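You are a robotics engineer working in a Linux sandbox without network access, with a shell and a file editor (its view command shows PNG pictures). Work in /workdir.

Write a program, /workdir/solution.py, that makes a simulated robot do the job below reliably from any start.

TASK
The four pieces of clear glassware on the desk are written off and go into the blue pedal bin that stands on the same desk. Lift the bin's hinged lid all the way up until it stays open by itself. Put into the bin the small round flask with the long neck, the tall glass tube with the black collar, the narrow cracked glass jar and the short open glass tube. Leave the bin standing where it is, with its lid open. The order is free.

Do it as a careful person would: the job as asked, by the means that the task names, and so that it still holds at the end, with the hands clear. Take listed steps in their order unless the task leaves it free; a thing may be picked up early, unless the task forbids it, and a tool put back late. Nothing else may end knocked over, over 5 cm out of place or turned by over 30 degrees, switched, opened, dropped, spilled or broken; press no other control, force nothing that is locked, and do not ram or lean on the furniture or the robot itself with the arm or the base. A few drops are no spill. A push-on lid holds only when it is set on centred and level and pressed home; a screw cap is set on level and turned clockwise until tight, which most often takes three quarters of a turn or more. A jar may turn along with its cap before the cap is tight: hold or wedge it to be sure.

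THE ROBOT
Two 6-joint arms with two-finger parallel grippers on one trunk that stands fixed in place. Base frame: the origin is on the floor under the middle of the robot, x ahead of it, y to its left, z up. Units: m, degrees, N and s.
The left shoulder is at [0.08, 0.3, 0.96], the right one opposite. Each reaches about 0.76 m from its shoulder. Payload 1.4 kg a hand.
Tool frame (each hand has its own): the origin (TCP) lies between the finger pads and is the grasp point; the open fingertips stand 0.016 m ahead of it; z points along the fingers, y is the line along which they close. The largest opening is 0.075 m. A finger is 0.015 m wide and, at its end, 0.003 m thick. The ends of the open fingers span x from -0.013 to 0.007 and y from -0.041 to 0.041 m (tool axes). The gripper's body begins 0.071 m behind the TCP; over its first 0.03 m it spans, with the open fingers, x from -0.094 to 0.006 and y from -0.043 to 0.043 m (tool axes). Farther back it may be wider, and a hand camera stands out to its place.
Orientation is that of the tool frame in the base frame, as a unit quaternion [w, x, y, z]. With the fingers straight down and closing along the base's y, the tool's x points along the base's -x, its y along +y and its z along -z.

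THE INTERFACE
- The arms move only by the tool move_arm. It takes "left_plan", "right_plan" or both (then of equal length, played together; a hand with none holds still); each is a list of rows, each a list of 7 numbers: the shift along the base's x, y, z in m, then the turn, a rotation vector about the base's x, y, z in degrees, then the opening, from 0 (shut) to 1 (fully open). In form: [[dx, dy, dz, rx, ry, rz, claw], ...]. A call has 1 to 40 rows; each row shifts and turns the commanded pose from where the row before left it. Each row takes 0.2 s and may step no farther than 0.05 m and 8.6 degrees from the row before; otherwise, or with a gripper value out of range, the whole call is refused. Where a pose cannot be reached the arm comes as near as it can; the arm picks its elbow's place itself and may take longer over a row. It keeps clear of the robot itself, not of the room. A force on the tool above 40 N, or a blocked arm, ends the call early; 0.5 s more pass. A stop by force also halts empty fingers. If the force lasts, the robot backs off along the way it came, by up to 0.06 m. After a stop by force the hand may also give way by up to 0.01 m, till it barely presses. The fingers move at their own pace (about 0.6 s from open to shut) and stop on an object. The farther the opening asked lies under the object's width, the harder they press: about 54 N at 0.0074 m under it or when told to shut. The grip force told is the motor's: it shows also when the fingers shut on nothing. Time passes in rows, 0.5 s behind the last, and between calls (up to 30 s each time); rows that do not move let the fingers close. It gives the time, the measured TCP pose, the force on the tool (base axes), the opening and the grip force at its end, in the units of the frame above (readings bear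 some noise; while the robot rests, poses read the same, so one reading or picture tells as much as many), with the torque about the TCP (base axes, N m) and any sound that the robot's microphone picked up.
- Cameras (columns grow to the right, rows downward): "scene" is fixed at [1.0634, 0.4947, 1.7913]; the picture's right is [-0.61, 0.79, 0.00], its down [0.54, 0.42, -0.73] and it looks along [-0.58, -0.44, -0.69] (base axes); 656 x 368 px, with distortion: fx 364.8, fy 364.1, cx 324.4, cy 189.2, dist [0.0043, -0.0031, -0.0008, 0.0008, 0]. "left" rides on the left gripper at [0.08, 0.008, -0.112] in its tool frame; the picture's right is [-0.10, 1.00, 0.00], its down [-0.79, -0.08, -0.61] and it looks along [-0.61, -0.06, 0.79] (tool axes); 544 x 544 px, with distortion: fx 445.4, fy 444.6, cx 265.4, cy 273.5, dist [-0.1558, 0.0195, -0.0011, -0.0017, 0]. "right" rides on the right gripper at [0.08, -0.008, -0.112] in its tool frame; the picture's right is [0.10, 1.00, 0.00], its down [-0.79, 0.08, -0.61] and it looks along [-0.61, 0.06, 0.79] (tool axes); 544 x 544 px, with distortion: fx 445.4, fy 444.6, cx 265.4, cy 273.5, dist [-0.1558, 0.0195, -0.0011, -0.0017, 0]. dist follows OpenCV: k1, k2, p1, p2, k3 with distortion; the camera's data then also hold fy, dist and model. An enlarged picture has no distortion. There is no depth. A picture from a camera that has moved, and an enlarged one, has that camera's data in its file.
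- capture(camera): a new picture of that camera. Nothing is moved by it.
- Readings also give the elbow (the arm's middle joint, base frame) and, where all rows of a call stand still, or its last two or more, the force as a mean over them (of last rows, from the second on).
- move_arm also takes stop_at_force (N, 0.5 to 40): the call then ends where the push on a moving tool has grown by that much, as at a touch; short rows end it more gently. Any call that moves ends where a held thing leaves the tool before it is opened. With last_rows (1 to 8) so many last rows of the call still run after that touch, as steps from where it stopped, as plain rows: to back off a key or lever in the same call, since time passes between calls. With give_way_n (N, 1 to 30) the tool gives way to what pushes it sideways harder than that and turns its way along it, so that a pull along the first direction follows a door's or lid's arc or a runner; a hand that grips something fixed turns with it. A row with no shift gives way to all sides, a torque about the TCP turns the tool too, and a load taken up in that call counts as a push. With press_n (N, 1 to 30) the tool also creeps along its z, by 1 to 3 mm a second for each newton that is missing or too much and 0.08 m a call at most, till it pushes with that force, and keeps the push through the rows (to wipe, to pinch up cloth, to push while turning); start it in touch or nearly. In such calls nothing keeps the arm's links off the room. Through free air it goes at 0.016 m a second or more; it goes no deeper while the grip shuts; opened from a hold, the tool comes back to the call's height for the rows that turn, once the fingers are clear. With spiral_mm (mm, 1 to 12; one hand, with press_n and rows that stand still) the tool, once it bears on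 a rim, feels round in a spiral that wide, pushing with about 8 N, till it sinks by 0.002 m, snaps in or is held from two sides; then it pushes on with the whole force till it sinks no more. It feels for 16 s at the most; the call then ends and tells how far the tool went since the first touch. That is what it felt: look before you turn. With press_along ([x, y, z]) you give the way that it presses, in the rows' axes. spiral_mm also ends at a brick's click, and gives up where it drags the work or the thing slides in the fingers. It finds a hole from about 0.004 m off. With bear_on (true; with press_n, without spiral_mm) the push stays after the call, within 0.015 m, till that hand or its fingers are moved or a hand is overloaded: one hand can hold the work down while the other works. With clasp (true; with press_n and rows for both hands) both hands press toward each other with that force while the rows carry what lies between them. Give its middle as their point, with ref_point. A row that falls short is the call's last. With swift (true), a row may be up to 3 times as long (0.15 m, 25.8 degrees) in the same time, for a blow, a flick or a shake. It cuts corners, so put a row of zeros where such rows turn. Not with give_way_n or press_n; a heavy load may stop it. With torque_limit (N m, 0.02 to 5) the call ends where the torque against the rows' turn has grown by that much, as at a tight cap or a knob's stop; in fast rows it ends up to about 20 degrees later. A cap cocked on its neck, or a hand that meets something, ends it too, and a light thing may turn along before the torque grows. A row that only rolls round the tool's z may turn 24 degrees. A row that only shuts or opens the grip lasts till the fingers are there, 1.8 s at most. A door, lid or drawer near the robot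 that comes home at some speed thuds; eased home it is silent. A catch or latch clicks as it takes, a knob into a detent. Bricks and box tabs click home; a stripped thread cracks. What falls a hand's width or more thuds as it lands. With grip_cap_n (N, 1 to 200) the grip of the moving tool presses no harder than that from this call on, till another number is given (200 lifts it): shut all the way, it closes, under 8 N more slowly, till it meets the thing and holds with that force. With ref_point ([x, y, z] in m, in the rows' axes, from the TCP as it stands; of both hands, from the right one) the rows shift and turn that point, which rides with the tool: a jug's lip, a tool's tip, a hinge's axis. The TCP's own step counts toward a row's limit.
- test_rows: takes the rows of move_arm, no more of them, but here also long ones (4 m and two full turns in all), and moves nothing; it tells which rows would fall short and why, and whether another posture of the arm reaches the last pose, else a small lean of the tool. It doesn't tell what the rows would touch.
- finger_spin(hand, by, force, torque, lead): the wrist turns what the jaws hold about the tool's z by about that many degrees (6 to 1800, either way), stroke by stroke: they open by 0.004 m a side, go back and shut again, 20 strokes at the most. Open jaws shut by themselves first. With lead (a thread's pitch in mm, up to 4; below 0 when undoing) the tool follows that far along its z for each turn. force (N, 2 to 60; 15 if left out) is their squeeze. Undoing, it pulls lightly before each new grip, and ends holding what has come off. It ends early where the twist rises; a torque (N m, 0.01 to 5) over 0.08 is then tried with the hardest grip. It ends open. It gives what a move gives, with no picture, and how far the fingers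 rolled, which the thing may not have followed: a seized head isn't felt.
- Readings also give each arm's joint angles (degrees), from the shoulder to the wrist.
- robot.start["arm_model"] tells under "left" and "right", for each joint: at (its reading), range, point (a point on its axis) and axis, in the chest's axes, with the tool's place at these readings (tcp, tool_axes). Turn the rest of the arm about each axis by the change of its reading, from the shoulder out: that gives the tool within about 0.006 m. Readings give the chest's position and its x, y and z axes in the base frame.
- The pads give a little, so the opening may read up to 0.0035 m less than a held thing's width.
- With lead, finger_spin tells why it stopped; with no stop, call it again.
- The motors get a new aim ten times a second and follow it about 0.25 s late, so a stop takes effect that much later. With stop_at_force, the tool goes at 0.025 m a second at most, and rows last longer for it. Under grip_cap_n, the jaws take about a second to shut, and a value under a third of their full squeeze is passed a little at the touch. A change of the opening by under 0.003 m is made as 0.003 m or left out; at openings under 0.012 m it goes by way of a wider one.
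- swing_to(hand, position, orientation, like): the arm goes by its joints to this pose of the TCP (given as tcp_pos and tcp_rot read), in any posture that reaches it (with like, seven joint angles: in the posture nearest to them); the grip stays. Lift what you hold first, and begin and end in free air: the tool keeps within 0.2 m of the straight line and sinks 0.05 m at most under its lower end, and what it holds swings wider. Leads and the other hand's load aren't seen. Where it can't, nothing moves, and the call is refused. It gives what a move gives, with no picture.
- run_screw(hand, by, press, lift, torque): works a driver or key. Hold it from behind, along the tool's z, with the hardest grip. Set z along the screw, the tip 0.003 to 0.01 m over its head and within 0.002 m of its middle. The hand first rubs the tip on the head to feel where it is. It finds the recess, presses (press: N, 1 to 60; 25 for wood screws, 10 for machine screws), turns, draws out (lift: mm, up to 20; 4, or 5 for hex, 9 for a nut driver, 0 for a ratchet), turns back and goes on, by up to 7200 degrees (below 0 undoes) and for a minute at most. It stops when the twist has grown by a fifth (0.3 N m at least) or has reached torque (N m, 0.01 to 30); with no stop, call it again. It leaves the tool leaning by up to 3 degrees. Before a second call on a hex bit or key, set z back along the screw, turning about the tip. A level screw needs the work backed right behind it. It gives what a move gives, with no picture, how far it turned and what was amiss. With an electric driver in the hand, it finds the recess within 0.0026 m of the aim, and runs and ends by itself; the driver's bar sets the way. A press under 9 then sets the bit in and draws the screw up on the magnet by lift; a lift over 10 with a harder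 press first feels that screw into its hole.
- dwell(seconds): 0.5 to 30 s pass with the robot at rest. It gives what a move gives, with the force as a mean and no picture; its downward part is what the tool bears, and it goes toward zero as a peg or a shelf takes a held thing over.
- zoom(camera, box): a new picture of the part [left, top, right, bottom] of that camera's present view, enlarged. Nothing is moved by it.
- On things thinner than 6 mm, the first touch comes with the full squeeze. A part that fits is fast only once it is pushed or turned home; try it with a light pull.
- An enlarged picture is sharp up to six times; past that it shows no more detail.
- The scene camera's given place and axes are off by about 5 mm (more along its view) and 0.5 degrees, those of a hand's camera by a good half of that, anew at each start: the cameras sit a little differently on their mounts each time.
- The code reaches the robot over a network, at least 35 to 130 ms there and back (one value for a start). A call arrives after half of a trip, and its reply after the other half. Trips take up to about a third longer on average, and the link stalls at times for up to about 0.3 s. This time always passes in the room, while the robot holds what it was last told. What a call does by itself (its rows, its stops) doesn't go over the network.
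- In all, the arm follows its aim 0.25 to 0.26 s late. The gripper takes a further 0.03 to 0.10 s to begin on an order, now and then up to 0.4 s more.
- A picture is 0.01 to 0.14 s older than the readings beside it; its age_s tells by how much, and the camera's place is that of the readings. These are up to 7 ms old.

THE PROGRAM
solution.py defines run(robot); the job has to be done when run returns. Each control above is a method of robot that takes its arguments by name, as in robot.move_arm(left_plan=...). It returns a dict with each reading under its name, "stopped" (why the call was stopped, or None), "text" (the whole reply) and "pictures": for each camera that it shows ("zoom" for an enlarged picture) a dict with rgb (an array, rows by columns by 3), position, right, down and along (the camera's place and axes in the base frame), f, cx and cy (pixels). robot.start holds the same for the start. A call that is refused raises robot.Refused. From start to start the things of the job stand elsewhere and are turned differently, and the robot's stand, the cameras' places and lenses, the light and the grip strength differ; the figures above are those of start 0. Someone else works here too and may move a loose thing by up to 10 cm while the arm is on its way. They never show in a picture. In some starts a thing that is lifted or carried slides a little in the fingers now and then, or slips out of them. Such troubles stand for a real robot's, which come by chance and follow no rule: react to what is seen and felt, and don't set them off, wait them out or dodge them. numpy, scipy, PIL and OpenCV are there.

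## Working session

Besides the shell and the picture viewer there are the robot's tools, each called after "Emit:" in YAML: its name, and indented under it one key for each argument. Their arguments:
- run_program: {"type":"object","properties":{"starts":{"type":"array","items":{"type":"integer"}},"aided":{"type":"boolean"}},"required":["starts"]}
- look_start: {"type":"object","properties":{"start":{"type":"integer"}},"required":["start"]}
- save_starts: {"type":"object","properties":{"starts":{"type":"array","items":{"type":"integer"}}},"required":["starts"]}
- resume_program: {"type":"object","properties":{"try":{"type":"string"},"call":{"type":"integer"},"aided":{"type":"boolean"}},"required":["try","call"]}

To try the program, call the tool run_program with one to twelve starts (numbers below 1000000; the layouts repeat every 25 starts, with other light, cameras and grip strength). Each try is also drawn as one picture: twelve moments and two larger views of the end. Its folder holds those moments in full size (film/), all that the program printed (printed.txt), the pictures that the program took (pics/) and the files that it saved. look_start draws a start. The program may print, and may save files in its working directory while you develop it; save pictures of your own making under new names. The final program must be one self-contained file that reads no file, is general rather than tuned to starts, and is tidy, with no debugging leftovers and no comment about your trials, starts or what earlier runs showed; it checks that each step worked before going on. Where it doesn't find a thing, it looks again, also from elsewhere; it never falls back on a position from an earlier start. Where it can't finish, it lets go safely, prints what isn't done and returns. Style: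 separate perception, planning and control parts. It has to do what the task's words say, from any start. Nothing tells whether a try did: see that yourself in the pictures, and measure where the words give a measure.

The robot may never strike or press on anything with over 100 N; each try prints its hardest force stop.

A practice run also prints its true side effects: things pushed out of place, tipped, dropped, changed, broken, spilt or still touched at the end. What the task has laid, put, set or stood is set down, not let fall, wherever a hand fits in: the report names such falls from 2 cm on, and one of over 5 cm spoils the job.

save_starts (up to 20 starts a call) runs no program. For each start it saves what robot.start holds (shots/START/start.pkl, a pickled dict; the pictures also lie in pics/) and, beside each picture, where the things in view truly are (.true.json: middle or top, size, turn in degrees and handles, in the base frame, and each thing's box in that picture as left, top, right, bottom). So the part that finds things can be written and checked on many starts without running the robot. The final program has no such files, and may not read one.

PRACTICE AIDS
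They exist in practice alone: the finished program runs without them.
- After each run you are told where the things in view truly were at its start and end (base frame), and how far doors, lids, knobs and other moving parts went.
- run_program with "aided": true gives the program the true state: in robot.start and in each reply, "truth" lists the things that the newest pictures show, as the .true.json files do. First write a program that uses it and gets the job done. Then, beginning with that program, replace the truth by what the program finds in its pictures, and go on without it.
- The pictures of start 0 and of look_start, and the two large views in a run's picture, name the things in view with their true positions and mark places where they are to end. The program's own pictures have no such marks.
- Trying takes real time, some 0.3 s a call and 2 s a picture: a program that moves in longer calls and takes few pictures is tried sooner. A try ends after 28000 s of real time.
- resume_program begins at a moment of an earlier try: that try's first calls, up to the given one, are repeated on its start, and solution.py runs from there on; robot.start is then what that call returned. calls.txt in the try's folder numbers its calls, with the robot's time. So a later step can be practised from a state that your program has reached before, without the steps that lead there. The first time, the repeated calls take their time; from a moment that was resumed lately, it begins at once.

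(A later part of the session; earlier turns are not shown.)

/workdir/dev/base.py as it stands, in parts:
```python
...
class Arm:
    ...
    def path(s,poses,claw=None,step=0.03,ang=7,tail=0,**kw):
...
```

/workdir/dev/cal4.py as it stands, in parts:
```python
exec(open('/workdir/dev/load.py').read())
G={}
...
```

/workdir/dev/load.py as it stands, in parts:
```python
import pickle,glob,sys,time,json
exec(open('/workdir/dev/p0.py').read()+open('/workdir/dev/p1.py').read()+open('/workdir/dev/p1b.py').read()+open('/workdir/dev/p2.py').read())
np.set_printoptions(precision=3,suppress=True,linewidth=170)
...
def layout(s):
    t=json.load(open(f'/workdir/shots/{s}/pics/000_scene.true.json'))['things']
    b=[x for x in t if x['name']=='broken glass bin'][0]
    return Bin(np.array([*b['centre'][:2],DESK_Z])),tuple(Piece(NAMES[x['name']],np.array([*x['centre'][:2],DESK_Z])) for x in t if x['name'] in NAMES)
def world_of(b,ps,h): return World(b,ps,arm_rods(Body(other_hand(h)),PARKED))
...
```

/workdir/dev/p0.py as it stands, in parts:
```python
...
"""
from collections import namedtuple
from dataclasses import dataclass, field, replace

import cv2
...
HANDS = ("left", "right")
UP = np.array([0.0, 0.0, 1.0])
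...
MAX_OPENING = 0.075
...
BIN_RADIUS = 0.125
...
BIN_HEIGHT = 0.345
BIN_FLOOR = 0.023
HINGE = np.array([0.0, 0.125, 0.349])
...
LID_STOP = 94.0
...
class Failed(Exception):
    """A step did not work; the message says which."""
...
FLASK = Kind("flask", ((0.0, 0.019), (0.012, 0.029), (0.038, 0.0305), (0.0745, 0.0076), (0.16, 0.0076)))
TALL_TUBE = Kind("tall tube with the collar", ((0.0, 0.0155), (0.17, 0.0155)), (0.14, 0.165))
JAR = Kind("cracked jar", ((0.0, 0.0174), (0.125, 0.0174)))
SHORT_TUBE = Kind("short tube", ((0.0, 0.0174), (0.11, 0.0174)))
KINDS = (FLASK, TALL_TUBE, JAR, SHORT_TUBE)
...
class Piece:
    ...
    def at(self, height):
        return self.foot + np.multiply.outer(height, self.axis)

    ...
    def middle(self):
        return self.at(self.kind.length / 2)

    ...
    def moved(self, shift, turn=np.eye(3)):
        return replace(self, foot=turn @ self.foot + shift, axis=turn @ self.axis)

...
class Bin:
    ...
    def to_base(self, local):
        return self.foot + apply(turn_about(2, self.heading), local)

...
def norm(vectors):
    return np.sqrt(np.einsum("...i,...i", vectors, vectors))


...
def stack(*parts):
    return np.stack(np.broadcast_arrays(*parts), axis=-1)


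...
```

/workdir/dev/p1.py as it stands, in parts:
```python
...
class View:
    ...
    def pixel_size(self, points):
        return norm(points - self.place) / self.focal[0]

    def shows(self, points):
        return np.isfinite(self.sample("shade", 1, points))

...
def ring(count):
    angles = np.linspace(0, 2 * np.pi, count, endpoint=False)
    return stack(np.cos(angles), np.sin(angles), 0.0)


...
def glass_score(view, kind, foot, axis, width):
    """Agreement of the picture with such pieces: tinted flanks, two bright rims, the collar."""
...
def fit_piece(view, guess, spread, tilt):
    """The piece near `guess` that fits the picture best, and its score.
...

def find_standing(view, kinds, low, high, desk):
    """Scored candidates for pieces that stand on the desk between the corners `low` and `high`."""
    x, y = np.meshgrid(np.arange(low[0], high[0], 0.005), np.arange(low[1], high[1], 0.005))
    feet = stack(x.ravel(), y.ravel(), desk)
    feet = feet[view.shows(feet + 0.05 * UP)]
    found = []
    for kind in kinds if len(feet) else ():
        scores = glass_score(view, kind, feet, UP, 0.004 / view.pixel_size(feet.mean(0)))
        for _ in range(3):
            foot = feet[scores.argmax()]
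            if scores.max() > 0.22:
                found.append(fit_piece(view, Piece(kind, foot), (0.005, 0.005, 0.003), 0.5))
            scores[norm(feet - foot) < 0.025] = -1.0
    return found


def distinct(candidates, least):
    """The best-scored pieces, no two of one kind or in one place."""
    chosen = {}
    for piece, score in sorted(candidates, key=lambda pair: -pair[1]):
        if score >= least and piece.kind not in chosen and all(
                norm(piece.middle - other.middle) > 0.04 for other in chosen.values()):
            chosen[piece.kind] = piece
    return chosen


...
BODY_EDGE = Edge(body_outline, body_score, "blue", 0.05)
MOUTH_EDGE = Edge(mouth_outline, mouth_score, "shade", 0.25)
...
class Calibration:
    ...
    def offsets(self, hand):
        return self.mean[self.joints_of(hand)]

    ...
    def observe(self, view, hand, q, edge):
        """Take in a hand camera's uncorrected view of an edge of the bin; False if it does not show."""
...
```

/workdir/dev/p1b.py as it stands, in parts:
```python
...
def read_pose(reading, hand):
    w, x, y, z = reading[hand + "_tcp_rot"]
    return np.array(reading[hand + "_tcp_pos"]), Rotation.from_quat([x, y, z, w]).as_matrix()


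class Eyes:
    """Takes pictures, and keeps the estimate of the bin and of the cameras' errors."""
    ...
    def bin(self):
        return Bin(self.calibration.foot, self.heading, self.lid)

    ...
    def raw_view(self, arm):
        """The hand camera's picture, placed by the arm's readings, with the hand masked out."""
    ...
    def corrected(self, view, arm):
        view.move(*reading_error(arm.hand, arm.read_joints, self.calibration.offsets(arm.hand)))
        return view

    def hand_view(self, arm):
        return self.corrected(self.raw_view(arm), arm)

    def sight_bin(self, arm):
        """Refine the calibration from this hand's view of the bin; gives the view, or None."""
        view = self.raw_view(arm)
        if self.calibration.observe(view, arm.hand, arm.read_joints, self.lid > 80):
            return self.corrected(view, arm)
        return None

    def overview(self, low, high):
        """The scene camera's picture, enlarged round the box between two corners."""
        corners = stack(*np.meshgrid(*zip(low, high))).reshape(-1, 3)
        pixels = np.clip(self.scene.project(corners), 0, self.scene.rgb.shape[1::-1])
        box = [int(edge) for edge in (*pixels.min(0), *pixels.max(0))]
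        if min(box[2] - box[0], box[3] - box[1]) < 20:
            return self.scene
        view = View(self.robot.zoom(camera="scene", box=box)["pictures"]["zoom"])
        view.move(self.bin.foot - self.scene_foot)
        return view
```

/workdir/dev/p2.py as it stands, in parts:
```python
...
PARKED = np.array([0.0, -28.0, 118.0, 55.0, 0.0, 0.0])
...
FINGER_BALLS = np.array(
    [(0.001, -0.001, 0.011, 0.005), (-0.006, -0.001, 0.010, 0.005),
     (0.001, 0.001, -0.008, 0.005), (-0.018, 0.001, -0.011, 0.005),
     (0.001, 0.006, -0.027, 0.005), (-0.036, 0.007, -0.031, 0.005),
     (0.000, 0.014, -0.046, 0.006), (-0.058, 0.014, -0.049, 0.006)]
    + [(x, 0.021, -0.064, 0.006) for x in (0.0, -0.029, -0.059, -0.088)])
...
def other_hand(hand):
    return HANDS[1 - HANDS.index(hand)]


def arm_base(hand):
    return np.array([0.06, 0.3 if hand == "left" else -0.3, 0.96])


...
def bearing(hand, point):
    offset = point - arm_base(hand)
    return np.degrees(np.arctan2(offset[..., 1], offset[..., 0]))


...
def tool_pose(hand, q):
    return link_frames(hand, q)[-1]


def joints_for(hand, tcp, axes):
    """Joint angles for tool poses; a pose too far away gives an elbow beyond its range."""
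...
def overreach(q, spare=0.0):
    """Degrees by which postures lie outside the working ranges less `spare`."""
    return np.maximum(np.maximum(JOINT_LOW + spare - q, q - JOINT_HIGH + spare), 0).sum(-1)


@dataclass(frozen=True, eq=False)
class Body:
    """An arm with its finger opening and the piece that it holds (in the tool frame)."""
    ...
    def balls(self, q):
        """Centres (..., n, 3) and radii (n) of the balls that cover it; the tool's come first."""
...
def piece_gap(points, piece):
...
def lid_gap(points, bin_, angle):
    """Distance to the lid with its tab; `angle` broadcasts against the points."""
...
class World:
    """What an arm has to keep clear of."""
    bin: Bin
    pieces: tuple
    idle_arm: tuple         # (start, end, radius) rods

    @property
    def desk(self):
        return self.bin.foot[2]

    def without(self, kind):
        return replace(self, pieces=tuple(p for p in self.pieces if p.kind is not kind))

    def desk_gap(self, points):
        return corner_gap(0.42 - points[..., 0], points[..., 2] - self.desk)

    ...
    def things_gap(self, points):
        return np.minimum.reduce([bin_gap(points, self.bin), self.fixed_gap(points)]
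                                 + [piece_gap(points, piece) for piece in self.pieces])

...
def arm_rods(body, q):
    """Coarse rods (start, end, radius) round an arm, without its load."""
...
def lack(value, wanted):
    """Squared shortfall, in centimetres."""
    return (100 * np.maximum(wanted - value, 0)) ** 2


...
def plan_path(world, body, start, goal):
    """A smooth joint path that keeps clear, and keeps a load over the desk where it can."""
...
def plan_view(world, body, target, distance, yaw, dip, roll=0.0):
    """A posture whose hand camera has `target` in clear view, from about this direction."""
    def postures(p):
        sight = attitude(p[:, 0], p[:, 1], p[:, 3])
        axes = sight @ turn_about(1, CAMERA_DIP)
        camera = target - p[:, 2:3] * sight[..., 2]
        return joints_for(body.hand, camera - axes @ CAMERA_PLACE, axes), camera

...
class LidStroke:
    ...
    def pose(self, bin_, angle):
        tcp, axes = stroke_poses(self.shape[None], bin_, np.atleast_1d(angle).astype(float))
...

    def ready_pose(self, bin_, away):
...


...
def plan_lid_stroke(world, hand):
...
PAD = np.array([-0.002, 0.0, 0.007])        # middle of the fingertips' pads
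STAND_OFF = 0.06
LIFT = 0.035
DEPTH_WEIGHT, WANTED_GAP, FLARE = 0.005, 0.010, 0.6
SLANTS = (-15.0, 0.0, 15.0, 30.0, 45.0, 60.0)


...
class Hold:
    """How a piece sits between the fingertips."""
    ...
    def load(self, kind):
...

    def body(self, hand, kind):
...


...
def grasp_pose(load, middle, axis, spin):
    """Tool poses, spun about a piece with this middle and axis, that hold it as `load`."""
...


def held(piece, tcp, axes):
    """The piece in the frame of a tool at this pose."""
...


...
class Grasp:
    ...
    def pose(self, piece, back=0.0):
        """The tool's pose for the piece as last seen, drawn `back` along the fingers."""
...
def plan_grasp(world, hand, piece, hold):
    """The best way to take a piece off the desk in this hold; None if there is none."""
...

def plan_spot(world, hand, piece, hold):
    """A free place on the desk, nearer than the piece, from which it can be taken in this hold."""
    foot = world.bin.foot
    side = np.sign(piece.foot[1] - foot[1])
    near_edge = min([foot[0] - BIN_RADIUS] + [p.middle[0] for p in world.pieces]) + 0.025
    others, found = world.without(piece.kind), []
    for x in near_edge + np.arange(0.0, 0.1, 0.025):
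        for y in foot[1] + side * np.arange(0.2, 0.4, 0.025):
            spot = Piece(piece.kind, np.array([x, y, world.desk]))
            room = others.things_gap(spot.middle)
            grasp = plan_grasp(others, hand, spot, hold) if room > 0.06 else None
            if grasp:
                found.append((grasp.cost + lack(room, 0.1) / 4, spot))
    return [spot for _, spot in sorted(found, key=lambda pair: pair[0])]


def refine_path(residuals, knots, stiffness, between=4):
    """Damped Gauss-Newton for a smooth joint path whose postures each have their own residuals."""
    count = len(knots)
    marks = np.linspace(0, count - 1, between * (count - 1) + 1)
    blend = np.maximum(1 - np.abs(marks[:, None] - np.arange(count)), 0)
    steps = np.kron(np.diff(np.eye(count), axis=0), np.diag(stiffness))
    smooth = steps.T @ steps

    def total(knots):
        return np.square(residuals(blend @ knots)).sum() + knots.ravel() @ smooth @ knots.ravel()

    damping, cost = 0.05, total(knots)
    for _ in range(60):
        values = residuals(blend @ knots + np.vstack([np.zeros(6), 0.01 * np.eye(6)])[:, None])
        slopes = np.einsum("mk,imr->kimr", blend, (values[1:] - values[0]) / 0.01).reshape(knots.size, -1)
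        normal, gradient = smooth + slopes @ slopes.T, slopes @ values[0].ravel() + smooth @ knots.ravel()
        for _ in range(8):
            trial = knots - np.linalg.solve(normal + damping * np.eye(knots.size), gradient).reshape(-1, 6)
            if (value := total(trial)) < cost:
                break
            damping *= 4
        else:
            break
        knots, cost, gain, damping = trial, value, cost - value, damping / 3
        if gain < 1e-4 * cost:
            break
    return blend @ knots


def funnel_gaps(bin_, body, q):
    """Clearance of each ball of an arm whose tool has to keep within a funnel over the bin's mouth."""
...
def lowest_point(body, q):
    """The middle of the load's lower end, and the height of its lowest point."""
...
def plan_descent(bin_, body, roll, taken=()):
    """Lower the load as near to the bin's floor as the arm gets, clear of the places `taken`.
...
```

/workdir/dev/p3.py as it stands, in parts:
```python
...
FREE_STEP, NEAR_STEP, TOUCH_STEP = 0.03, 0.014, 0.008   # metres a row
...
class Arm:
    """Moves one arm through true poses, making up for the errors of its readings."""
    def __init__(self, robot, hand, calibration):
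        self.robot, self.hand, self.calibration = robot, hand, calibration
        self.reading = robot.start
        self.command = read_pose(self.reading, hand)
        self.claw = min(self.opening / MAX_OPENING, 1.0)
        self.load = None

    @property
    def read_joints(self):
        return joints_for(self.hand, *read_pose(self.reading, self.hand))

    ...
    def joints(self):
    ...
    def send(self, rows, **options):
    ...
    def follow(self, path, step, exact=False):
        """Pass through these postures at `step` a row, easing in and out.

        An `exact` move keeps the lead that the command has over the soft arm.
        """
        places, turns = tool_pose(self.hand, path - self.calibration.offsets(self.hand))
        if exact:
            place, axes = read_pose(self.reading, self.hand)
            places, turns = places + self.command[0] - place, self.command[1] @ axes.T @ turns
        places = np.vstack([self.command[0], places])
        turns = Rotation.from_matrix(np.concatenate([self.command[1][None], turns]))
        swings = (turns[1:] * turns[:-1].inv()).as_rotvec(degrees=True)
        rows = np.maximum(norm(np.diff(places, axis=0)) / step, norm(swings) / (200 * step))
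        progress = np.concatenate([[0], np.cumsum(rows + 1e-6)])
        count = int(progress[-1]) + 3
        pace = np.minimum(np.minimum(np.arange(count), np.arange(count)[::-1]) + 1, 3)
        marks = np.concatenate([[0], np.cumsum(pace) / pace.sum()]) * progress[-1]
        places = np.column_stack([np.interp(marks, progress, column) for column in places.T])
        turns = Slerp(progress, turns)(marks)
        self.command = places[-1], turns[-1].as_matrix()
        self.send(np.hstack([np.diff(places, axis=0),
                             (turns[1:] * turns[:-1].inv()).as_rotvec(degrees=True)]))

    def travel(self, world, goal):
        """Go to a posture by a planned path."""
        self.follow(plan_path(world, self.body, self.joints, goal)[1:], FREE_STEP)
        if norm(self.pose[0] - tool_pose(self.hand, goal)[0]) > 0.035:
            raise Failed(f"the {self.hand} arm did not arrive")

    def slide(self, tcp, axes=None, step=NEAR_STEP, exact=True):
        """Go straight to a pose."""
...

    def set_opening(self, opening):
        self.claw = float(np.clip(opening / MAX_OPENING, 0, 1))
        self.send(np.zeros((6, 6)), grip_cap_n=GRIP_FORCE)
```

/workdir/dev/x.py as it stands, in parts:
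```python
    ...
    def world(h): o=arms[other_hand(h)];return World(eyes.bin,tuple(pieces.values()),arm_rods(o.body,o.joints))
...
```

```bash
cd /workdir; python3 - <<'E'
s=open('dev/p2.py').read()
s=s[:s.index('@dataclass(frozen=True, eq=False)\nclass Meeting')]
s=s.replace('''    idle_arm: tuple         # (start, end, radius) rods
''','''    idle_arm: tuple         # (start, end, radius) rods
    unseen: float = 0.0     # height of what may stand anywhere on the desk
''').replace("points[..., 2] - self.desk)","points[..., 2] - self.desk - self.unseen)")
a=s.index('def plan_spot(');b=s.index('def refine_path')
s=s[:a]+s[b:]
s=s.replace("SLANTS = (-15.0, 0.0, 15.0, 30.0, 45.0, 60.0)\n","")
s+='''def best_descent(bin_, body, taken=()):
    """The better of the ways down with the camera turned to either side."""
    free_end = body.load.axis * np.sign((body.load.middle - PAD) @ body.load.axis)
    roll = 110.0 if free_end[2] > 0.8 else 45.0
    return min((plan_descent(bin_, body, side * roll, taken) for side in (-1, 1)),
               key=lambda descent: descent.cost)


def holds_for(piece):
    """The holds worth trying, each with a cost for how little of the piece it covers."""
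    ends = (False,) if piece.upright or piece.kind is FLASK else (False, True)
    slants = (0.0, 15.0, 30.0, 45.0, 60.0, 75.0) if piece.upright else (45.0, 60.0, 75.0)
    return {Hold(slant, overhang, by_foot): cost for slant in slants for by_foot in ends
            for overhang, cost in ((0.007, 2.0), (0.02, 0.0))}


def free_spots(world, piece):
    """Places on the piece's side of the bin where it could stand, each with a cost."""
    foot, others = world.bin.foot, world.without(piece.kind)
    side = np.sign(piece.middle[1] - foot[1])
    for x in (-0.1, -0.08, -0.055, -0.03):
        for y in np.arange(0.2, 0.36, 0.025):
            spot = Piece(piece.kind, foot + [x, side * y, 0.0])
            room = others.things_gap(spot.middle)
            if room > 0.06:
                yield spot, lack(room, 0.1) / 4 + lack(x, -0.06) / 16


@dataclass(frozen=True, eq=False)
class Route:
    kind: Kind
    grasp: Grasp
    cost: float
    spot: Piece = None      # where the piece is first stood, to be taken anew from there


class Router:
    """Chooses the hand and hold that get a piece deepest into the bin."""
    STAGING_COST = 7.0
    REACH = 0.66            # from an arm's foot to the bin's middle

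    def __init__(self):
        self.bin, self.descents = None, {}

    def descent_cost(self, bin_, hand, kind, hold):
        if self.bin is None or norm(bin_.foot - self.bin.foot) > 0.015:
            self.bin, self.descents = replace(bin_, lid=LID_STOP), {}
        key = hand, kind, hold.slant, hold.overhang
        if key not in self.descents:
            self.descents[key] = best_descent(self.bin, hold.body(hand, kind)).cost
        return self.descents[key]

    def plan(self, worlds, piece):
        """The cheapest route for a piece, and by how much it misses the best conceivable one."""
        bin_, kind, holds = worlds["left"].bin, piece.kind, holds_for(piece)
        spans = {hand: norm((bin_.foot - arm_base(hand))[:2]) for hand in HANDS}
        endings = {(hand, hold): cost + self.descent_cost(bin_, hand, kind, hold)
                   for hand in HANDS if spans[hand] <= max(self.REACH, min(spans.values()))
                   for hold, cost in holds.items()}
        grasps = [plan_grasp(worlds[hand], hand, piece, hold) for hand in HANDS for hold in holds]
        grasps = sorted(filter(None, grasps), key=lambda grasp: grasp.cost + holds[grasp.hold])
        routes = [Route(kind, grasp, grasp.cost + endings[grasp.hand, grasp.hold])
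                  for grasp in grasps if (grasp.hand, grasp.hold) in endings]
        for (hand, hold), ending in sorted(endings.items(), key=lambda item: item[1]):
            if not hold.by_foot and all(ending + self.STAGING_COST < route.cost for route in routes):
                routes += self.staged(worlds, piece, grasps, hand, hold, ending + self.STAGING_COST)
        best = min(routes, key=lambda route: route.cost, default=None)
        return best, best.cost - min(endings.values()) if best else np.inf

    @staticmethod
    def staged(worlds, piece, grasps, hand, hold, cost):
        """The best route, if any, by a spot from which `hand` can take the piece in this hold."""
        spots = [(spot, extra + regrasp.cost) for spot, extra in free_spots(worlds[hand], piece)
                 if (regrasp := plan_grasp(worlds[hand], hand, spot, hold))]
        for spot, extra in sorted(spots, key=lambda pair: pair[1])[:4]:
            for grasp in grasps:
                put = plan_grasp(worlds[grasp.hand], grasp.hand, spot, grasp.hold)
                if put and not grasp.hold.by_foot:
                    return [Route(piece.kind, grasp, cost + extra + grasp.cost + put.cost, spot)]
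        return []
'''
open('dev/p2.py','w').write(s)
E
cat > dev/t.py <<'E'
exec(open('/workdir/dev/load.py').read())
for s in map(int,sys.argv[1:]):
    b,ps=layout(s);b=replace(b,lid=94.);o=[];R=Router();ps={p.kind:p for p in ps};t0=time.time()
    while ps and len(o)<9:
        W={h:world_of(b,tuple(ps.values()),h) for h in HANDS}
        rs=[R.plan(W,p) for p in ps.values()];r,reg=min(rs,key=lambda x:x[1])
        if r is None: o.append('NONE');break
        g=r.grasp;t='%s %s%d/%d'%(r.kind.name[:2],g.hand[0],g.hold.slant,g.hold.overhang*1e3)
        if r.spot: ps[r.kind]=r.spot;t+='>%.2f,%.2f'%tuple(r.spot.foot[:2])
        else: del ps[r.kind];t+=' =%d'%(best_descent(b,g.hold.body(g.hand,r.kind)).shortfall*1e3)
        o.append(t)
    print('%2d %.2f %5.2f'%(s,*b.foot[:2]),' | '.join(o),'%.0fs'%(time.time()-t0),flush=True)
E
export OMP_NUM_THREADS=1; (python3 dev/t.py 0 2 3 4 8 10 > /tmp/a.txt &  python3 dev/t.py 11 13 15 16 17 23 > /tmp/b.txt; wait); cat /tmp/a.txt /tmp/b.txt
```

```text
 0 0.59  0.15 sh l15/20 =13 | cr l30/20 =7 | fl l75/20 =4 | ta r60/20>0.53,-0.13 | ta l45/20 =1 28s
 2 0.59 -0.25 ta r45/20 =1 | fl r45/20 =1 | cr r45/20 =6 | sh r75/7 =14 28s
 3 0.59  0.00 ta r45/20 =10 | fl r45/20 =13 | cr l45/7 =28 | sh l60/7 =39 46s
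 4 0.59  0.05 cr l15/20 =19 | sh l30/7 =23 | fl l60/20 =7 | ta r30/20>0.53,-0.23 | ta l60/20 =4 58s
 8 0.59 -0.15 ta r30/20 =0 | fl r15/20 =0 | cr r45/20 =10 | sh l60/20>0.51,0.08 | sh r30/20 =14 20s
10 0.64  0.05 cr l45/7 =46 | sh l60/7 =56 | fl l75/7 =29 | ta r75/20>0.54,-0.20 | ta l60/7 =20 20s
11 0.59 -0.15 fl r30/20 =0 | ta r45/20 =1 | sh r75/7 =21 | cr l60/20>0.51,0.08 | cr r30/20 =7 23s
13 0.64  0.05 cr l45/7 =46 | sh l60/7 =56 | fl l75/7 =29 | ta r60/20>0.54,-0.20 | ta l60/7 =20 24s
15 0.59  0.05 cr l15/20 =19 | sh l45/7 =26 | fl r60/20>0.53,-0.23 | fl l60/20 =7 | ta r75/20>0.53,-0.23 | ta l60/20 =4 55s
16 0.59 -0.05 ta r45/20 =3 | fl r45/20 =5 | cr r75/7 =27 | sh l45/20>0.51,0.17 | sh r45/7 =26 53s
17 0.64  0.05 cr l45/7 =46 | sh l60/7 =56 | fl l75/7 =29 | ta r60/20>0.54,-0.20 | ta l60/7 =20 22s
23 0.59  0.10 fl l45/20 =2 | sh l30/7 =14 | cr l45/20 =16 | ta r60/20>0.53,-0.20 | ta l60/20 =2 22s
```

```bash
cd /workdir; grep -n "^def \|^class " dev/p2.py | tail -22; tail -5 dev/p1b.py; ls runs | tail -4
```

```text
247:def plan_path(world, body, start, goal):
286:def plan_view(world, body, target, distance, yaw, dip, roll=0.0):
310:class LidStroke:
325:def stroke_poses(shapes, bin_, angles):
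336:def ready_poses(shapes, bin_, away):
342:def plan_lid_stroke(world, hand):
385:class Hold:
401:def frame_round(axis):
407:def grasp_pose(load, middle, axis, spin):
413:def held(piece, tcp, axes):
419:class Grasp:
432:def plan_grasp(world, hand, piece, hold):
453:def refine_path(residuals, knots, stiffness, between=4):
482:def funnel_gaps(bin_, body, q):
494:def lowest_point(body, q):
503:class Descent:
513:def plan_descent(bin_, body, roll, taken=()):
546:def best_descent(bin_, body, taken=()):
554:def holds_for(piece):
562:def free_spots(world, piece):
575:class Route:
582:class Router:
        if min(box[2] - box[0], box[3] - box[1]) < 20:
            return self.scene
        view = View(self.robot.zoom(camera="scene", box=box)["pictures"]["zoom"])
        view.move(self.bin.foot - self.scene_foot)
        return view
015_start4
015_start5
015_start6
016_start3
```

```bash
cd /workdir; python3 - <<'E'
s=open('dev/p1.py').read()
a=s.index('def find_standing(');b=s.index('def distinct(')
s=s[:a]+'''def resting_poses(kind, places, lying):
    """Feet and axes of pieces that stand, or lie in any direction, at these places."""
    if not lying:
        return places, np.broadcast_to(UP, places.shape)
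    belly, radius = max(kind.profile, key=lambda ring: ring[1])
    droop = np.arcsin((radius - kind.radius(kind.length)) / (kind.length - belly))
    axes = np.cos(droop) * ring(36) - np.sin(droop) * UP
    feet = places[:, None] + radius * UP - belly * axes - (kind.length / 2 - belly) * axes * [1, 1, 0]
    return feet.reshape(-1, 3), np.tile(axes, (len(places), 1))


def find_pieces(view, kinds, low, high, bin_, lying=False):
    """Scored candidates for pieces on the desk between the corners `low` and `high`."""
    pitch = 0.008 if lying else 0.005
    x, y = np.meshgrid(np.arange(low[0], high[0], pitch), np.arange(low[1], high[1], pitch))
    places = stack(x.ravel(), y.ravel(), bin_.foot[2])
    places = places[view.shows(places + 0.03 * UP) & (norm(places - bin_.foot) > BIN_RADIUS)]
    found = []
    for kind in kinds if len(places) else ():
        feet, axes = resting_poses(kind, places, lying)
        width = 0.8 * pitch / view.pixel_size(places.mean(0))
        scores = np.concatenate([glass_score(view, kind, feet[i:i + 4000], axes[i:i + 4000], width)
                                 for i in range(0, len(feet), 4000)])
        for _ in range(4 if lying else 3):
            guess = Piece(kind, feet[scores.argmax()], axes[scores.argmax()])
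            if scores.max() > 0.2:
                found.append(fit_piece(view, guess, (pitch, pitch, 0.003), 5.0 if lying else 0.5))
            scores[norm(feet - guess.foot) < 0.025] = -1.0
    return found


'''+s[b:]
open('dev/p1.py','w').write(s)

s=open('dev/p1b.py').read()
a=s.index('    def sight_bin(');b=s.index('    def overview(')
s=s[:a]+'''    def sight_bin(self, arm, edge=BODY_EDGE):
        """Refine the calibration from this hand's view of the bin; gives the view, or None."""
        view = self.raw_view(arm)
        if self.calibration.observe(view, arm.hand, arm.read_joints, edge):
            return self.corrected(view, arm)
        return None

    def refit(self, view, piece, spread, tilt):
        """The piece as this view shows it near its expected pose; None if it is not there."""
        seen, score = fit_piece(view, piece, spread, tilt)
        in_sight = view.shows(seen.at(np.linspace(0, seen.kind.length, 12))).mean()
        return seen if score > 0.1 + 0.17 * in_sight else None

    def scan(self, kinds, lying=False):
        """Candidates for these pieces from enlarged scene pictures of the desk round the bin."""
        found = []
        for y in (-0.48, -0.24, 0.0, 0.24):
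            low, high = self.bin.foot + [-0.15, y - 0.01, 0.0], self.bin.foot + [0.25, y + 0.25, 0.0]
            view = self.overview(low - 0.03 * UP, high + 0.17 * UP)
            found += find_pieces(view, kinds, low, high, self.bin, lying)
        return found

'''+s[b:]
open('dev/p1b.py','w').write(s)

s=open('dev/p3.py').read()
s=s.replace('''        self.load = None

    @property
    def read_joints''','''        self.load = None
        self.trail = []             # postures passed since the last planned move through free air

    @property
    def read_joints''')
s=s.replace('''        places, turns = tool_pose(self.hand, path - self.calibration''','''        self.trail += [self.joints, *path[:-1]]
        places, turns = tool_pose(self.hand, path - self.calibration''')
s=s.replace('''        self.follow(plan_path(world, self.body, self.joints, goal)[1:], FREE_STEP)
''','''        if np.abs(goal - self.joints).max() < 2.0:
            return
        try:
            self.follow(plan_path(world, self.body, self.joints, goal)[1:], FREE_STEP)
        finally:
            self.trail = []
''')
s=s.replace('''    def set_opening(self''','''    def retrace(self):
        """Back out to where the last planned move ended."""
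        if self.trail:
            self.follow(np.array(self.trail[::-1]), NEAR_STEP)
            self.trail = []

    @property
    def held_up(self):
        """Whether the hand stays further above its command than friction accounts for."""
        return read_pose(self.reading, self.hand)[0][2] - self.command[0][2] > 0.018

    def lower(self, path, floor):
        """Take the load down this path and on to the floor, or till something holds it up."""
        for first in range(0, len(path), 3):
            if not self.held_up:
                self.follow(path[first:first + 3], TOUCH_STEP)
        for _ in range(8):
            height = lowest_point(self.body, self.joints)[1] - floor
            if height < -0.002 or self.held_up:
                break
            self.nudge(-min(height + 0.006, 0.008) * UP)
        return lowest_point(self.body, self.joints)[1] - floor

    def nudge(self, shift):
        self.command = self.command[0] + shift, self.command[1]
        self.send(np.tile([*shift / 2, 0, 0, 0], (2, 1)))

    def let_go(self):
        """Take the push off the load and open the fingers a little."""
        lead = self.command[0] - read_pose(self.reading, self.hand)[0]
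        if norm(lead) > 0.01:
            self.nudge(-lead * (1 - 0.01 / norm(lead)))
        self.set_opening(self.opening + 0.008)
        self.load = None
        self.set_opening(self.opening + 0.022)

    def set_opening(self''')
open('dev/p3.py','w').write(s)
E
cat > dev/p4.py <<'E'


# ----------------------------------------------------------------------------
# Control: the job
# ----------------------------------------------------------------------------

LID_OPEN = 87.0             # least angle of a lid that is all the way up, as the cameras show it
LEAST_SCORE = 0.38          # of a piece that is found by searching


class Job:
    def __init__(self, robot):
        self.eyes = Eyes(robot)
        self.arms = {hand: Arm(robot, hand, self.eyes.calibration) for hand in HANDS}
        self.router = Router()
        self.pieces = {}            # those known to be on the desk, by kind
        self.binned = {}            # height above the bin's floor at which each was let go
        self.knows_mouth = set()    # the hands that have measured the bin's mouth

    @property
    def missing(self):
        carried = [arm.load.kind for arm in self.arms.values() if arm.load]
        return [kind for kind in KINDS if kind not in [*self.pieces, *self.binned, *carried]]

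    def world(self, arm, cautious=False):
        idle = self.arms[other_hand(arm.hand)]
        unseen = max([kind.length for kind in self.missing if cautious], default=0.0)
        return World(self.eyes.bin, tuple(self.pieces.values()), arm_rods(idle.body, idle.joints), unseen)

    def park(self, arm):
        arm.retrace()
        arm.travel(self.world(arm), PARKED)

    def point_camera(self, arm, target, distance, dip, turn=0.0, roll=0.0):
        world = self.world(arm, cautious=True)
        yaw = bearing(arm.hand, target) + turn
        arm.travel(world, plan_view(world, arm.body, target, distance, yaw, dip, roll))

    def watch_bin(self, views=()):
        if self.eyes.watch_bin(views) > 0.01:
            self.knows_mouth.clear()

    # Finding things

    def calibrate(self, arm):
        """Look at the bin with the wrist in different postures."""
        sightings = 0
        for turn, dip, roll in ((0, 10, 0), (25, 25, 70), (-20, 25, -70), (15, 5, -35), (-15, 15, 35)):
            if sightings < 3:
                with suppress(Failed):
                    self.point_camera(arm, self.eyes.bin.foot + 0.3 * UP, 0.36, dip, turn, roll)
                    sightings += self.eyes.sight_bin(arm) is not None
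        self.park(arm)

    def measure_mouth(self, arm):
        """Look into the open bin in postures like those in which the hand goes down."""
        for roll in (-100, -45, 45):
            with suppress(Failed):
                self.point_camera(arm, self.eyes.bin.foot + BIN_HEIGHT * UP, 0.25, 70, roll=roll)
                if self.eyes.sight_bin(arm, MOUTH_EDGE):
                    self.knows_mouth.add(arm.hand)
        if arm.hand not in self.knows_mouth:
            self.calibrate(arm)
            raise Failed(f"the {arm.hand} camera does not show the bin's mouth")

    def take_in(self, candidates):
        known = [(piece, 1.0) for piece in self.pieces.values()]
        self.pieces = distinct(known + candidates, LEAST_SCORE)

    def search(self):
        """Find the missing pieces: with the scene camera first, then with the hands' cameras."""
        for lying in (False, True):
            if self.missing:
                self.take_in(self.eyes.scan(self.missing, lying))
        for x, y in ((0.03, 0.24), (0.1, 0.38), (-0.06, 0.36), (0.17, 0.17)):
            for arm in self.arms.values():
                if self.missing:
                    target = self.eyes.bin.foot + [x, y * np.sign(arm_base(arm.hand)[1]), 0.05]
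                    with suppress(Failed):
                        self.point_camera(arm, target, 0.42, 45, turn=-20 * np.sign(target[1] - self.eyes.bin.foot[1]))
                        self.search_view(self.eyes.hand_view(arm), target, 0.25)
                    self.park(arm)

    def search_view(self, view, middle, reach):
        for lying in (False, True):
            self.take_in(find_pieces(view, self.missing, middle - reach, middle + reach, self.eyes.bin, lying))

    # The lid

    def push_lid(self, arm, bite):
        """One stroke of the lid, with the fingertips `bite` nearer the bin than planned."""
        arm.set_opening(0.0)
        stroke = plan_lid_stroke(self.world(arm), arm.hand)
        if stroke is None:
            raise Failed(f"the {arm.hand} hand does not reach the lid")
        arm.travel(self.world(arm), joints_for(arm.hand, *stroke.ready_pose(self.eyes.bin, 0.06)))
        for away in (0.025, -bite):
            self.eyes.sight_bin(arm)
            arm.slide(*stroke.ready_pose(self.eyes.bin, away), TOUCH_STEP)
        arm.slide(*stroke.ready_pose(self.eyes.bin, -bite), TOUCH_STEP)
        bin_ = self.eyes.bin
        for angles in (np.linspace(0, 30, 16), np.linspace(30, LID_STOP + 2, 33)):
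            arm.follow(joints_for(arm.hand, *stroke.pose(bin_, angles)), TOUCH_STEP, exact=angles[0] == 0)
            self.watch_bin()
            if self.eyes.lid < 15:
                raise Failed("the lid did not rise")
        arm.slide(arm.pose[0] + bin_.to_base(np.array([-0.03, -0.06, 0.0])) - bin_.foot)
        arm.trail = []

    def check_lid(self, arm):
        """Measure the lid's angle with the scene camera and, along the hinge, with the hand's."""
        self.point_camera(arm, self.eyes.bin.to_base(HINGE + 0.08 * UP), 0.45, 0)
        self.watch_bin([self.eyes.hand_view(arm)])

    def open_lid(self):
        for attempt in range(4):
            strokes = [plan_lid_stroke(self.world(arm), arm.hand) for arm in self.arms.values()]
            strokes = sorted(filter(None, strokes), key=lambda stroke: stroke.cost)
            if self.eyes.lid >= LID_OPEN or not strokes:
                return
            arm = self.arms[strokes[-1 if attempt == 3 else 0].hand]
            try:
                self.push_lid(arm, 0.002 * attempt)
                self.check_lid(arm)
            except Failed as trouble:
                print("Trouble:", trouble)
                arm.retrace()
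                self.calibrate(arm)
                self.watch_bin()
            self.park(arm)

    # The pieces

    def inspect(self, arm, kind):
        """Measure a piece from near by; if it is not in its place, look round for it."""
        piece = self.pieces[kind]
        self.point_camera(arm, piece.middle, 0.3, 30 if piece.upright else 55)
        view = self.eyes.hand_view(arm)
        seen = self.eyes.refit(view, piece, (0.012, 0.012, 0.003), 1.0 if piece.upright else 8.0)
        if seen is None:
            del self.pieces[kind]
            self.search_view(view, piece.middle, 0.15)
            raise Failed(f"the {kind.name} is not where it was")
        self.pieces[kind] = seen

    def track(self, arm, kind, spread):
        piece = self.eyes.refit(self.eyes.hand_view(arm), self.pieces[kind], spread, 1.5)
        if piece is None:
            raise Failed(f"the {arm.hand} camera has lost the {kind.name}")
        self.pieces[kind] = piece
        return piece

    def pick(self, arm, kind, hold):
        """Take a piece off the desk, steering by the hand's camera."""
        arm.set_opening(MAX_OPENING)
        self.inspect(arm, kind)
        grasp = plan_grasp(self.world(arm), arm.hand, self.pieces[kind], hold)
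        if grasp is None:
            raise Failed(f"the {kind.name} cannot be taken as planned")
        arm.travel(self.world(arm), joints_for(arm.hand, *grasp.pose(self.pieces[kind], STAND_OFF)))
        arm.slide(*grasp.pose(self.track(arm, kind, (0.007, 0.007, 0.004)), 0.025))
        for _ in range(5):
            tcp, axes = grasp.pose(self.track(arm, kind, (0.004, 0.004, 0.003)))
            if norm(tcp - arm.pose[0]) < 0.0025:
                break
            arm.slide(tcp, axes, TOUCH_STEP)
        load = held(self.pieces[kind], *arm.pose)
        arm.set_opening(0.0)
        if abs(arm.opening - hold.body(arm.hand, kind).opening) > 0.006:
            arm.set_opening(MAX_OPENING)
            raise Failed(f"the fingers missed the {kind.name}")
        arm.load = load.moved(np.array([0.0, -load.middle[1], 0.0]))
        del self.pieces[kind]
        arm.slide(arm.pose[0] + LIFT * UP)
        arm.trail = []
        self.check_load(arm)

    def check_load(self, arm):
        """Make sure that the hand still holds its piece, and measure how it sits."""
        kind = arm.load.kind
        if arm.opening < kind.radius(kind.length):
            arm.load = None
            raise Failed(f"the {kind.name} has slipped out")
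        tcp, axes = arm.pose
        seen = self.eyes.refit(self.eyes.hand_view(arm), arm.load.moved(tcp, axes), (0.004,) * 3, 4.0)
        if seen is not None:
            arm.load = held(seen, tcp, axes)

    def stand(self, arm, spot):
        """Stand the hand's piece on the desk."""
        world, kind = self.world(arm), spot.kind
        grasp = plan_placing(world, arm.body, spot)
        if grasp is None:
            raise Failed(f"no place to stand the {kind.name}")
        tcp, axes = grasp
        arm.travel(world, joints_for(arm.hand, tcp + LIFT * UP, axes))
        self.check_load(arm)
        arm.lower(joints_for(arm.hand, tcp[None] + 0.008 * UP, axes), world.desk)
        piece = arm.load.moved(*arm.pose)
        arm.let_go()
        self.pieces[kind] = Piece(kind, np.array([*piece.foot[:2], world.desk]))
        arm.set_opening(MAX_OPENING)
        arm.slide(arm.pose[0] - STAND_OFF * arm.pose[1][:, 2])
        arm.trail = []

    def deliver(self, arm):
        """Set the hand's piece down in the bin."""
        kind = arm.load.kind
        for _ in range(2):
            descent = best_descent(self.eyes.bin, arm.body)
            arm.travel(self.world(arm), descent.path[0])
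            self.check_load(arm)
        height = arm.lower(descent.path[1:], self.eyes.bin.foot[2] + BIN_FLOOR)
        if height > 0.075:
            raise Failed(f"the {kind.name} does not go down into the bin")
        arm.let_go()
        self.binned[kind] = height

    def next_route(self):
        worlds = {hand: self.world(arm) for hand, arm in self.arms.items()}
        route, _ = min((self.router.plan(worlds, piece) for piece in self.pieces.values()),
                       key=lambda pair: pair[1], default=(None, 0))
        if route is None:
            self.pieces.clear()
            raise Failed("no piece is found within reach")
        return route

    def move_one(self):
        """Take one piece into the bin, or to a place from which it can go in."""
        arm = next((arm for arm in self.arms.values() if arm.load), None)
        if arm:
            self.check_load(arm)
            return self.deliver(arm)
        self.watch_bin()
        self.search()
        route = self.next_route()
        arm = self.arms[route.grasp.hand]
        if route.spot is None and arm.hand not in self.knows_mouth:
            self.measure_mouth(arm)
        self.pick(arm, route.kind, route.grasp.hold)
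        if route.spot:
            self.stand(arm, route.spot)
        else:
            self.deliver(arm)

    def run(self):
        for arm in self.arms.values():
            arm.follow(np.linspace(arm.joints, PARKED, 30), FREE_STEP)
            arm.trail = []
        self.watch_bin()
        self.take_in(self.eyes.scan(KINDS))
        for arm in self.arms.values():
            self.calibrate(arm)
        self.search()
        self.open_lid()
        for _ in range(14):
            if len(self.binned) == len(KINDS):
                break
            try:
                self.move_one()
            except Failed as trouble:
                print("Trouble:", trouble)
            for arm in self.arms.values():
                self.park(arm)
        self.watch_bin()
        self.open_lid()
        print({k.name: round(float(h), 3) for k, h in self.binned.items()}, self.eyes.lid)


def run(robot):
    Job(robot).run()
E
python3 - <<'E'
s=open('/workdir/dev/p0.py').read()
s=s.replace('from collections import namedtuple\n','from collections import namedtuple\nfrom contextlib import suppress\n')
open('/workdir/dev/p0.py','w').write(s)
s=open('/workdir/dev/p2.py').read()
a=s.index('def plan_grasp(');b=s.index('def refine_path')
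s=s[:a]+'''def best_approach(world, hand, piece, load):
    """Axes and cost of the best tool pose round a piece that sits as `load`; None if there is none."""
    others, body = world.without(piece.kind), Body(hand)
    tcp, axes = grasp_pose(load, piece.middle, piece.axis, np.arange(0, 360, 4))
    way = [tcp - share * STAND_OFF * axes[..., 2] for share in (0.0, 0.5, 1.0)] + [tcp + LIFT * UP]
    q = joints_for(hand, np.stack(way, 1), axes[:, None])
    reached = overreach(q, 3).max(1) == 0
    if not reached.any():
        return None
    q, axes = q[reached], axes[reached]
    centres, radii = body.balls(q)
    desk = others.desk_gap(centres) - radii + 0.005
    desk[..., :2 * len(FINGER_BALLS)] += 0.01
    rest = np.minimum(others.things_gap(centres), lid_gap(centres, world.bin, world.bin.lid)) - radii
    own = (piece_gap(centres, piece) - radii)[..., 2 * len(FINGER_BALLS):]
    gaps = np.minimum(np.minimum(desk, rest).min((1, 2)), own.min((1, 2)) + 0.015)
    costs = lack(gaps, 0.04) + overreach(q, 14).max(1) ** 2 / 40 + np.square(q[:, 0, 4:] / 70).sum(1)
    best = costs.argmin()
    return (axes[best], costs[best]) if gaps[best] > 0.012 else None


def plan_grasp(world, hand, piece, hold):
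    """The best way to take a piece off the desk in this hold; None if there is none."""
    approach = best_approach(world, hand, piece, hold.load(piece.kind))
    return approach and Grasp(hand, hold, *approach)


def plan_placing(world, body, spot):
    """The tool pose that stands the load on this spot; None if there is none."""
    approach = best_approach(world, body.hand, spot, body.load)
    return approach and (spot.middle - approach[0] @ body.load.middle, approach[0])


'''+s[b:]
open('/workdir/dev/p2.py','w').write(s)
E
cat > dev/x.py <<'E'


import pickle,atexit,time as _t
np.set_printoptions(precision=3,suppress=True,linewidth=170)
NAMES={FLASK:'volumetric flask',TALL_TUBE:'viscometer tube',JAR:'cracked jar',SHORT_TUBE:'corrosion tube'}
LOG=[];TR={};G={}
def mm(v): return (np.asarray(v)*1000).round().astype(int).tolist()
def keep(tag,v,**kw):
    LOG.append(dict(tag=tag,view={**v.__dict__,'channels':{},'rgb':cv2.imencode('.jpg',v.rgb.astype(np.uint8),[1,96])[1]},**kw))
class Spy:
    def __init__(s,r): s.r=r;s.start=r.start;s.n=0
    def __getattr__(s,k):
        def f(**kw):
            o=getattr(s.r,k)(**kw);s.n+=1
            for t in o.get('truth') or (): TR[t['name']]=t
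            if o.get('heard'): print('   heard',o['heard'])
            return o
        return f
def wrap(cls,name,after=None,before=None):
    f=getattr(cls,name)
    def g(self,*a,**k):
        if before: before(self,*a,**k)
        r=f(self,*a,**k)
        if after: after(self,r,*a,**k)
        return r
    setattr(cls,name,g)
def true_mid(kind):
    t=TR.get(NAMES[kind]);return np.array(t['centre']) if t else np.full(3,0.)
def _refit(self,view,piece,spread,tilt):
    seen,score=fit_piece(view,piece,spread,tilt);sight=view.shows(seen.at(np.linspace(0,seen.kind.length,12))).mean()
    r=_rf(self,view,piece,spread,tilt);keep('fit',view,guess=(piece.kind.name,piece.foot,piece.axis),fit=(seen.foot,seen.axis),score=score)
    print('   fit#%d'%(len(LOG)-1),piece.kind.name[:5],'ok' if r else 'NO','sc %.2f vis %.2f'%(score,sight),'moved',mm(seen.middle-piece.middle),'tilt %.1f'%np.degrees(norm(seen.axis-piece.axis)),'err',mm(seen.middle-true_mid(piece.kind)) if TR else '');return r
_rf=Eyes.refit;Eyes.refit=_refit
wrap(Eyes,'sight_bin',lambda s,r,arm,edge=BODY_EDGE:(print('   bin',arm.hand[0],edge.channel,r is not None,s.calibration.dbg,s.calibration.offsets(arm.hand).round(1),mm(s.bin.foot)),r and keep('bin',r,foot=s.bin.foot)))
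wrap(Eyes,'watch_bin',lambda s,r,*a:print('   watch moved %d lid %.0f head %.0f'%(r*1e3,s.lid,s.heading),*( (mm(TR['broken glass bin']['centre'][:2]),TR.get('broken glass bin lid',{}).get('now')) if TR else ())))
wrap(Job,'take_in',lambda s,r,c:print('   found',[(p.kind.name[:2],round(float(x),2)) for p,x in sorted(c,key=lambda p:-p[1])[:7]],'missing',[k.name[:2] for k in s.missing]))
wrap(Job,'next_route',lambda s,r:print('ROUTE',r.kind.name,r.grasp.hand,r.grasp.hold,r.spot and r.spot.foot,'call',G['spy'].n,'t %.0f'%(_t.time()-G['t0'])))
wrap(Job,'push_lid',before=lambda s,arm,b:print('LID',arm.hand,'call',G['spy'].n,'t %.0f'%(_t.time()-G['t0'])))
wrap(Arm,'slide',lambda s,r,tcp,*a,**k:print('      slide err',mm(s.pose[0]-tcp),'lead',mm(s.command[0]-read_pose(s.reading,s.hand)[0])))
wrap(Job,'check_load',lambda s,r,arm:print('   load open %.1f'%(arm.opening*1e3),'top',mm(arm.load.at(arm.load.kind.length)-PAD),'slant %.0f side %.0f'%(np.degrees(np.arctan2(-arm.load.axis[0],-arm.load.axis[2])),np.degrees(arm.load.axis[1]))))
def _low(s,r,path,floor):
    j=G['job'];g=funnel_gaps(j.eyes.bin,s.body,s.joints);k=np.argsort(g)[:3];kind=s.load.kind
    if TR: s.robot.capture(camera=s.hand);s.robot.capture(camera='scene')
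    print('   LOW',kind.name[:5],'h %d plan %d'%(r*1e3,(lowest_point(s.body,path[-1])[1]-floor)*1e3),'up',s.held_up,'gap',k,mm(g[k]),'q',s.joints.round(),'F',s.reading[s.hand+'_force'],'err',mm(s.load.moved(*s.pose).middle-true_mid(kind)) if TR else '')
wrap(Arm,'lower',_low)
def run(robot):
    G['t0']=_t.time();G['spy']=Spy(robot);G['job']=Job(G['spy'])
    try: G['job'].run()
    finally: pickle.dump(LOG,open('log.pkl','wb'));print('calls',G['spy'].n,'t %.0f'%(_t.time()-G['t0']))
E
cat > mk <<'E'
#!/bin/bash
cd /workdir; cat dev/p0.py dev/p1.py dev/p1b.py dev/p2.py dev/p3.py dev/p4.py > solution.py; [ "$1" = x ] && cat dev/x.py >> solution.py; python3 -c "import ast;ast.parse(open('solution.py').read())"; wc -l solution.py
E
chmod +x mk; ./mk x; python3 -c "
import solution"
```

```text
1737 solution.py
```

Emit:
run_program:
  starts: [0]
  aided: true

```text
start 0: the program ran to its end; ended at 639 s after 271 calls; force stops 0; side effects: none; picture: runs/017_start0/film.png
truly, at the start (base frame, m): broken glass bin lid middle [0.59, 0.149, 1.093], turned to -0.0 degrees (shut 0.0, open 94.0); cracked jar middle [0.486, 0.339, 0.792], turned 171.0 degrees; broken glass bin middle [0.59, 0.15, 0.902], turned 0.0 degrees; volumetric flask middle [0.656, -0.065, 0.81], turned 107.0 degrees; corrosion tube middle [0.539, 0.448, 0.785], turned -71.0 degrees; viscometer tube middle [0.724, -0.162, 0.815], turned -167.0 degrees; broken glass bin pedal middle [0.59, 0.0, 0.769], turned to -0.0 degrees (shut 0.0, open 6.0)
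truly, at the end (base frame, m): broken glass bin lid middle [0.586, 0.3, 1.204], turned to 94.0 degrees (shut 0.0, open 94.0); cracked jar middle [0.573, 0.099, 0.772], turned 116.0 degrees; broken glass bin middle [0.587, 0.152, 0.902], turned 0.0 degrees; volumetric flask middle [0.581, 0.118, 0.794], turned 6.0 degrees; corrosion tube middle [0.599, 0.213, 0.772], turned 44.0 degrees; viscometer tube middle [0.724, -0.162, 0.815], turned -167.0 degrees
truly, parts that move: broken glass bin lid turns from 0 (shut) to 94 (open) degrees: -0 at the start, -0 to 94 on the way, 94 at the end; broken glass bin pedal turns from 0 (shut) to 6 (open) degrees: -0 at the start, -0 to -0 on the way, -0 at the end
] 94.0
ROUTE flask left Hold(slant=75.0, overhang=0.02, by_foot=False) None call 195 t 847
   fit#43 flask ok sc 0.55 vis 1.00 moved [0, 1, 0] tilt 0.2 err [8, 5, 0]
   fit#44 flask NO sc 0.18 vis 0.50 moved [-6, -3, -2] tilt 1.5 err [2, 2, -2]
Trouble: the left camera has lost the flask
   watch moved 0 lid 93 head 0 [589, 151] 94.0
ROUTE flask left Hold(slant=75.0, overhang=0.02, by_foot=False) None call 202 t 879
   fit#45 flask ok sc 0.47 vis 1.00 moved [-1, 0, 0] tilt 0.2 err [7, 5, 0]
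   fit#46 flask ok sc 0.17 vis 0.50 moved [-5, -1, -2] tilt 1.4 err [2, 3, -3]
      slide err [-2, 2, -2] lead [1, 1, -8]
   fit#47 flask ok sc 0.29 vis 0.58 moved [-1, -1, 2] tilt 1.2 err [18, 5, 4]
      slide err [1, 0, 3] lead [0, 1, -12]
   fit#48 flask ok sc 0.36 vis 0.58 moved [-3, 1, 0] tilt 0.8 err [15, 6, 4]
      slide err [0, 0, -4] lead [0, 1, -7]
   fit#49 flask ok sc 0.38 vis 0.58 moved [-2, 0, 1] tilt 0.9 err [13, 6, 5]
      slide err [-1, 0, -15] lead [1, 1, 7]
   fit#50 flask ok sc 0.37 vis 0.67 moved [-1, 0, 1] tilt 1.0 err [13, 5, 6]
      slide err [1, 0, 23] lead [-1, 2, -16]
   fit#51 flask ok sc 0.27 vis 0.50 moved [-3, -1, 3] tilt 0.3 err [10, 4, 10]
      slide err [-2, 3, -20] lead [1, -1, 5]
      slide err [-5, 6, -23] lead [2, -3, 19]
   fit#52 flask NO sc 0.18 vis 0.67 moved [3, -1, -7] tilt 6.3 err [15, 6, 11]
   load open 15.2 top [-39, 2, -11] slant 74 side 1
   fit#53 flask NO sc 0.21 vis 0.67 moved [3, 2, -8] tilt 5.3 err [5, -5, 0]
   load open 15.2 top [-39, 2, -11] slant 74 side 1
   fit#54 flask NO sc 0.13 vis 0.75 moved [-4, -1, 3] tilt 1.5 err [-3, -7, 11]
   load open 15.2 top [-39, 2, -11] slant 74 side 1
   LOW flask h 110 plan 11 up True gap [52 23 51] [11, 14, 19] q [-14.  56.  32.  57.  35.  57.] F [-8.7, 0.9, -1.4] err [8, -6, 11]
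Trouble: the flask does not go down into the bin
   fit#55 flask NO sc 0.16 vis 0.42 moved [0, -1, 3] tilt 5.0 err [20, 1, 12]
   load open 14.9 top [-39, 2, -11] slant 74 side 1
   fit#56 flask ok sc 0.21 vis 0.67 moved [3, 2, -7] tilt 6.1 err [6, -5, 2]
   load open 14.9 top [-35, 2, 1] slant 79 side 3
   fit#57 flask ok sc 0.23 vis 0.67 moved [0, -4, 2] tilt 3.0 err [5, -8, 3]
   load open 14.9 top [-39, -1, 5] slant 79 side 0
   LOW flask h 8 plan 8 up True gap [62 61 63] [5, 8, 9] q [-15.  59.  43.  54.  34.  59.] F [6.9, -1.8, 5.6] err [7, -16, 0]
   watch moved 3 lid 93 head 1 [587, 152] 94.0
{'short tube': 0.017, 'cracked jar': 0.012, 'flask': 0.009} 93.41436818496523
calls 271 t 1170
```

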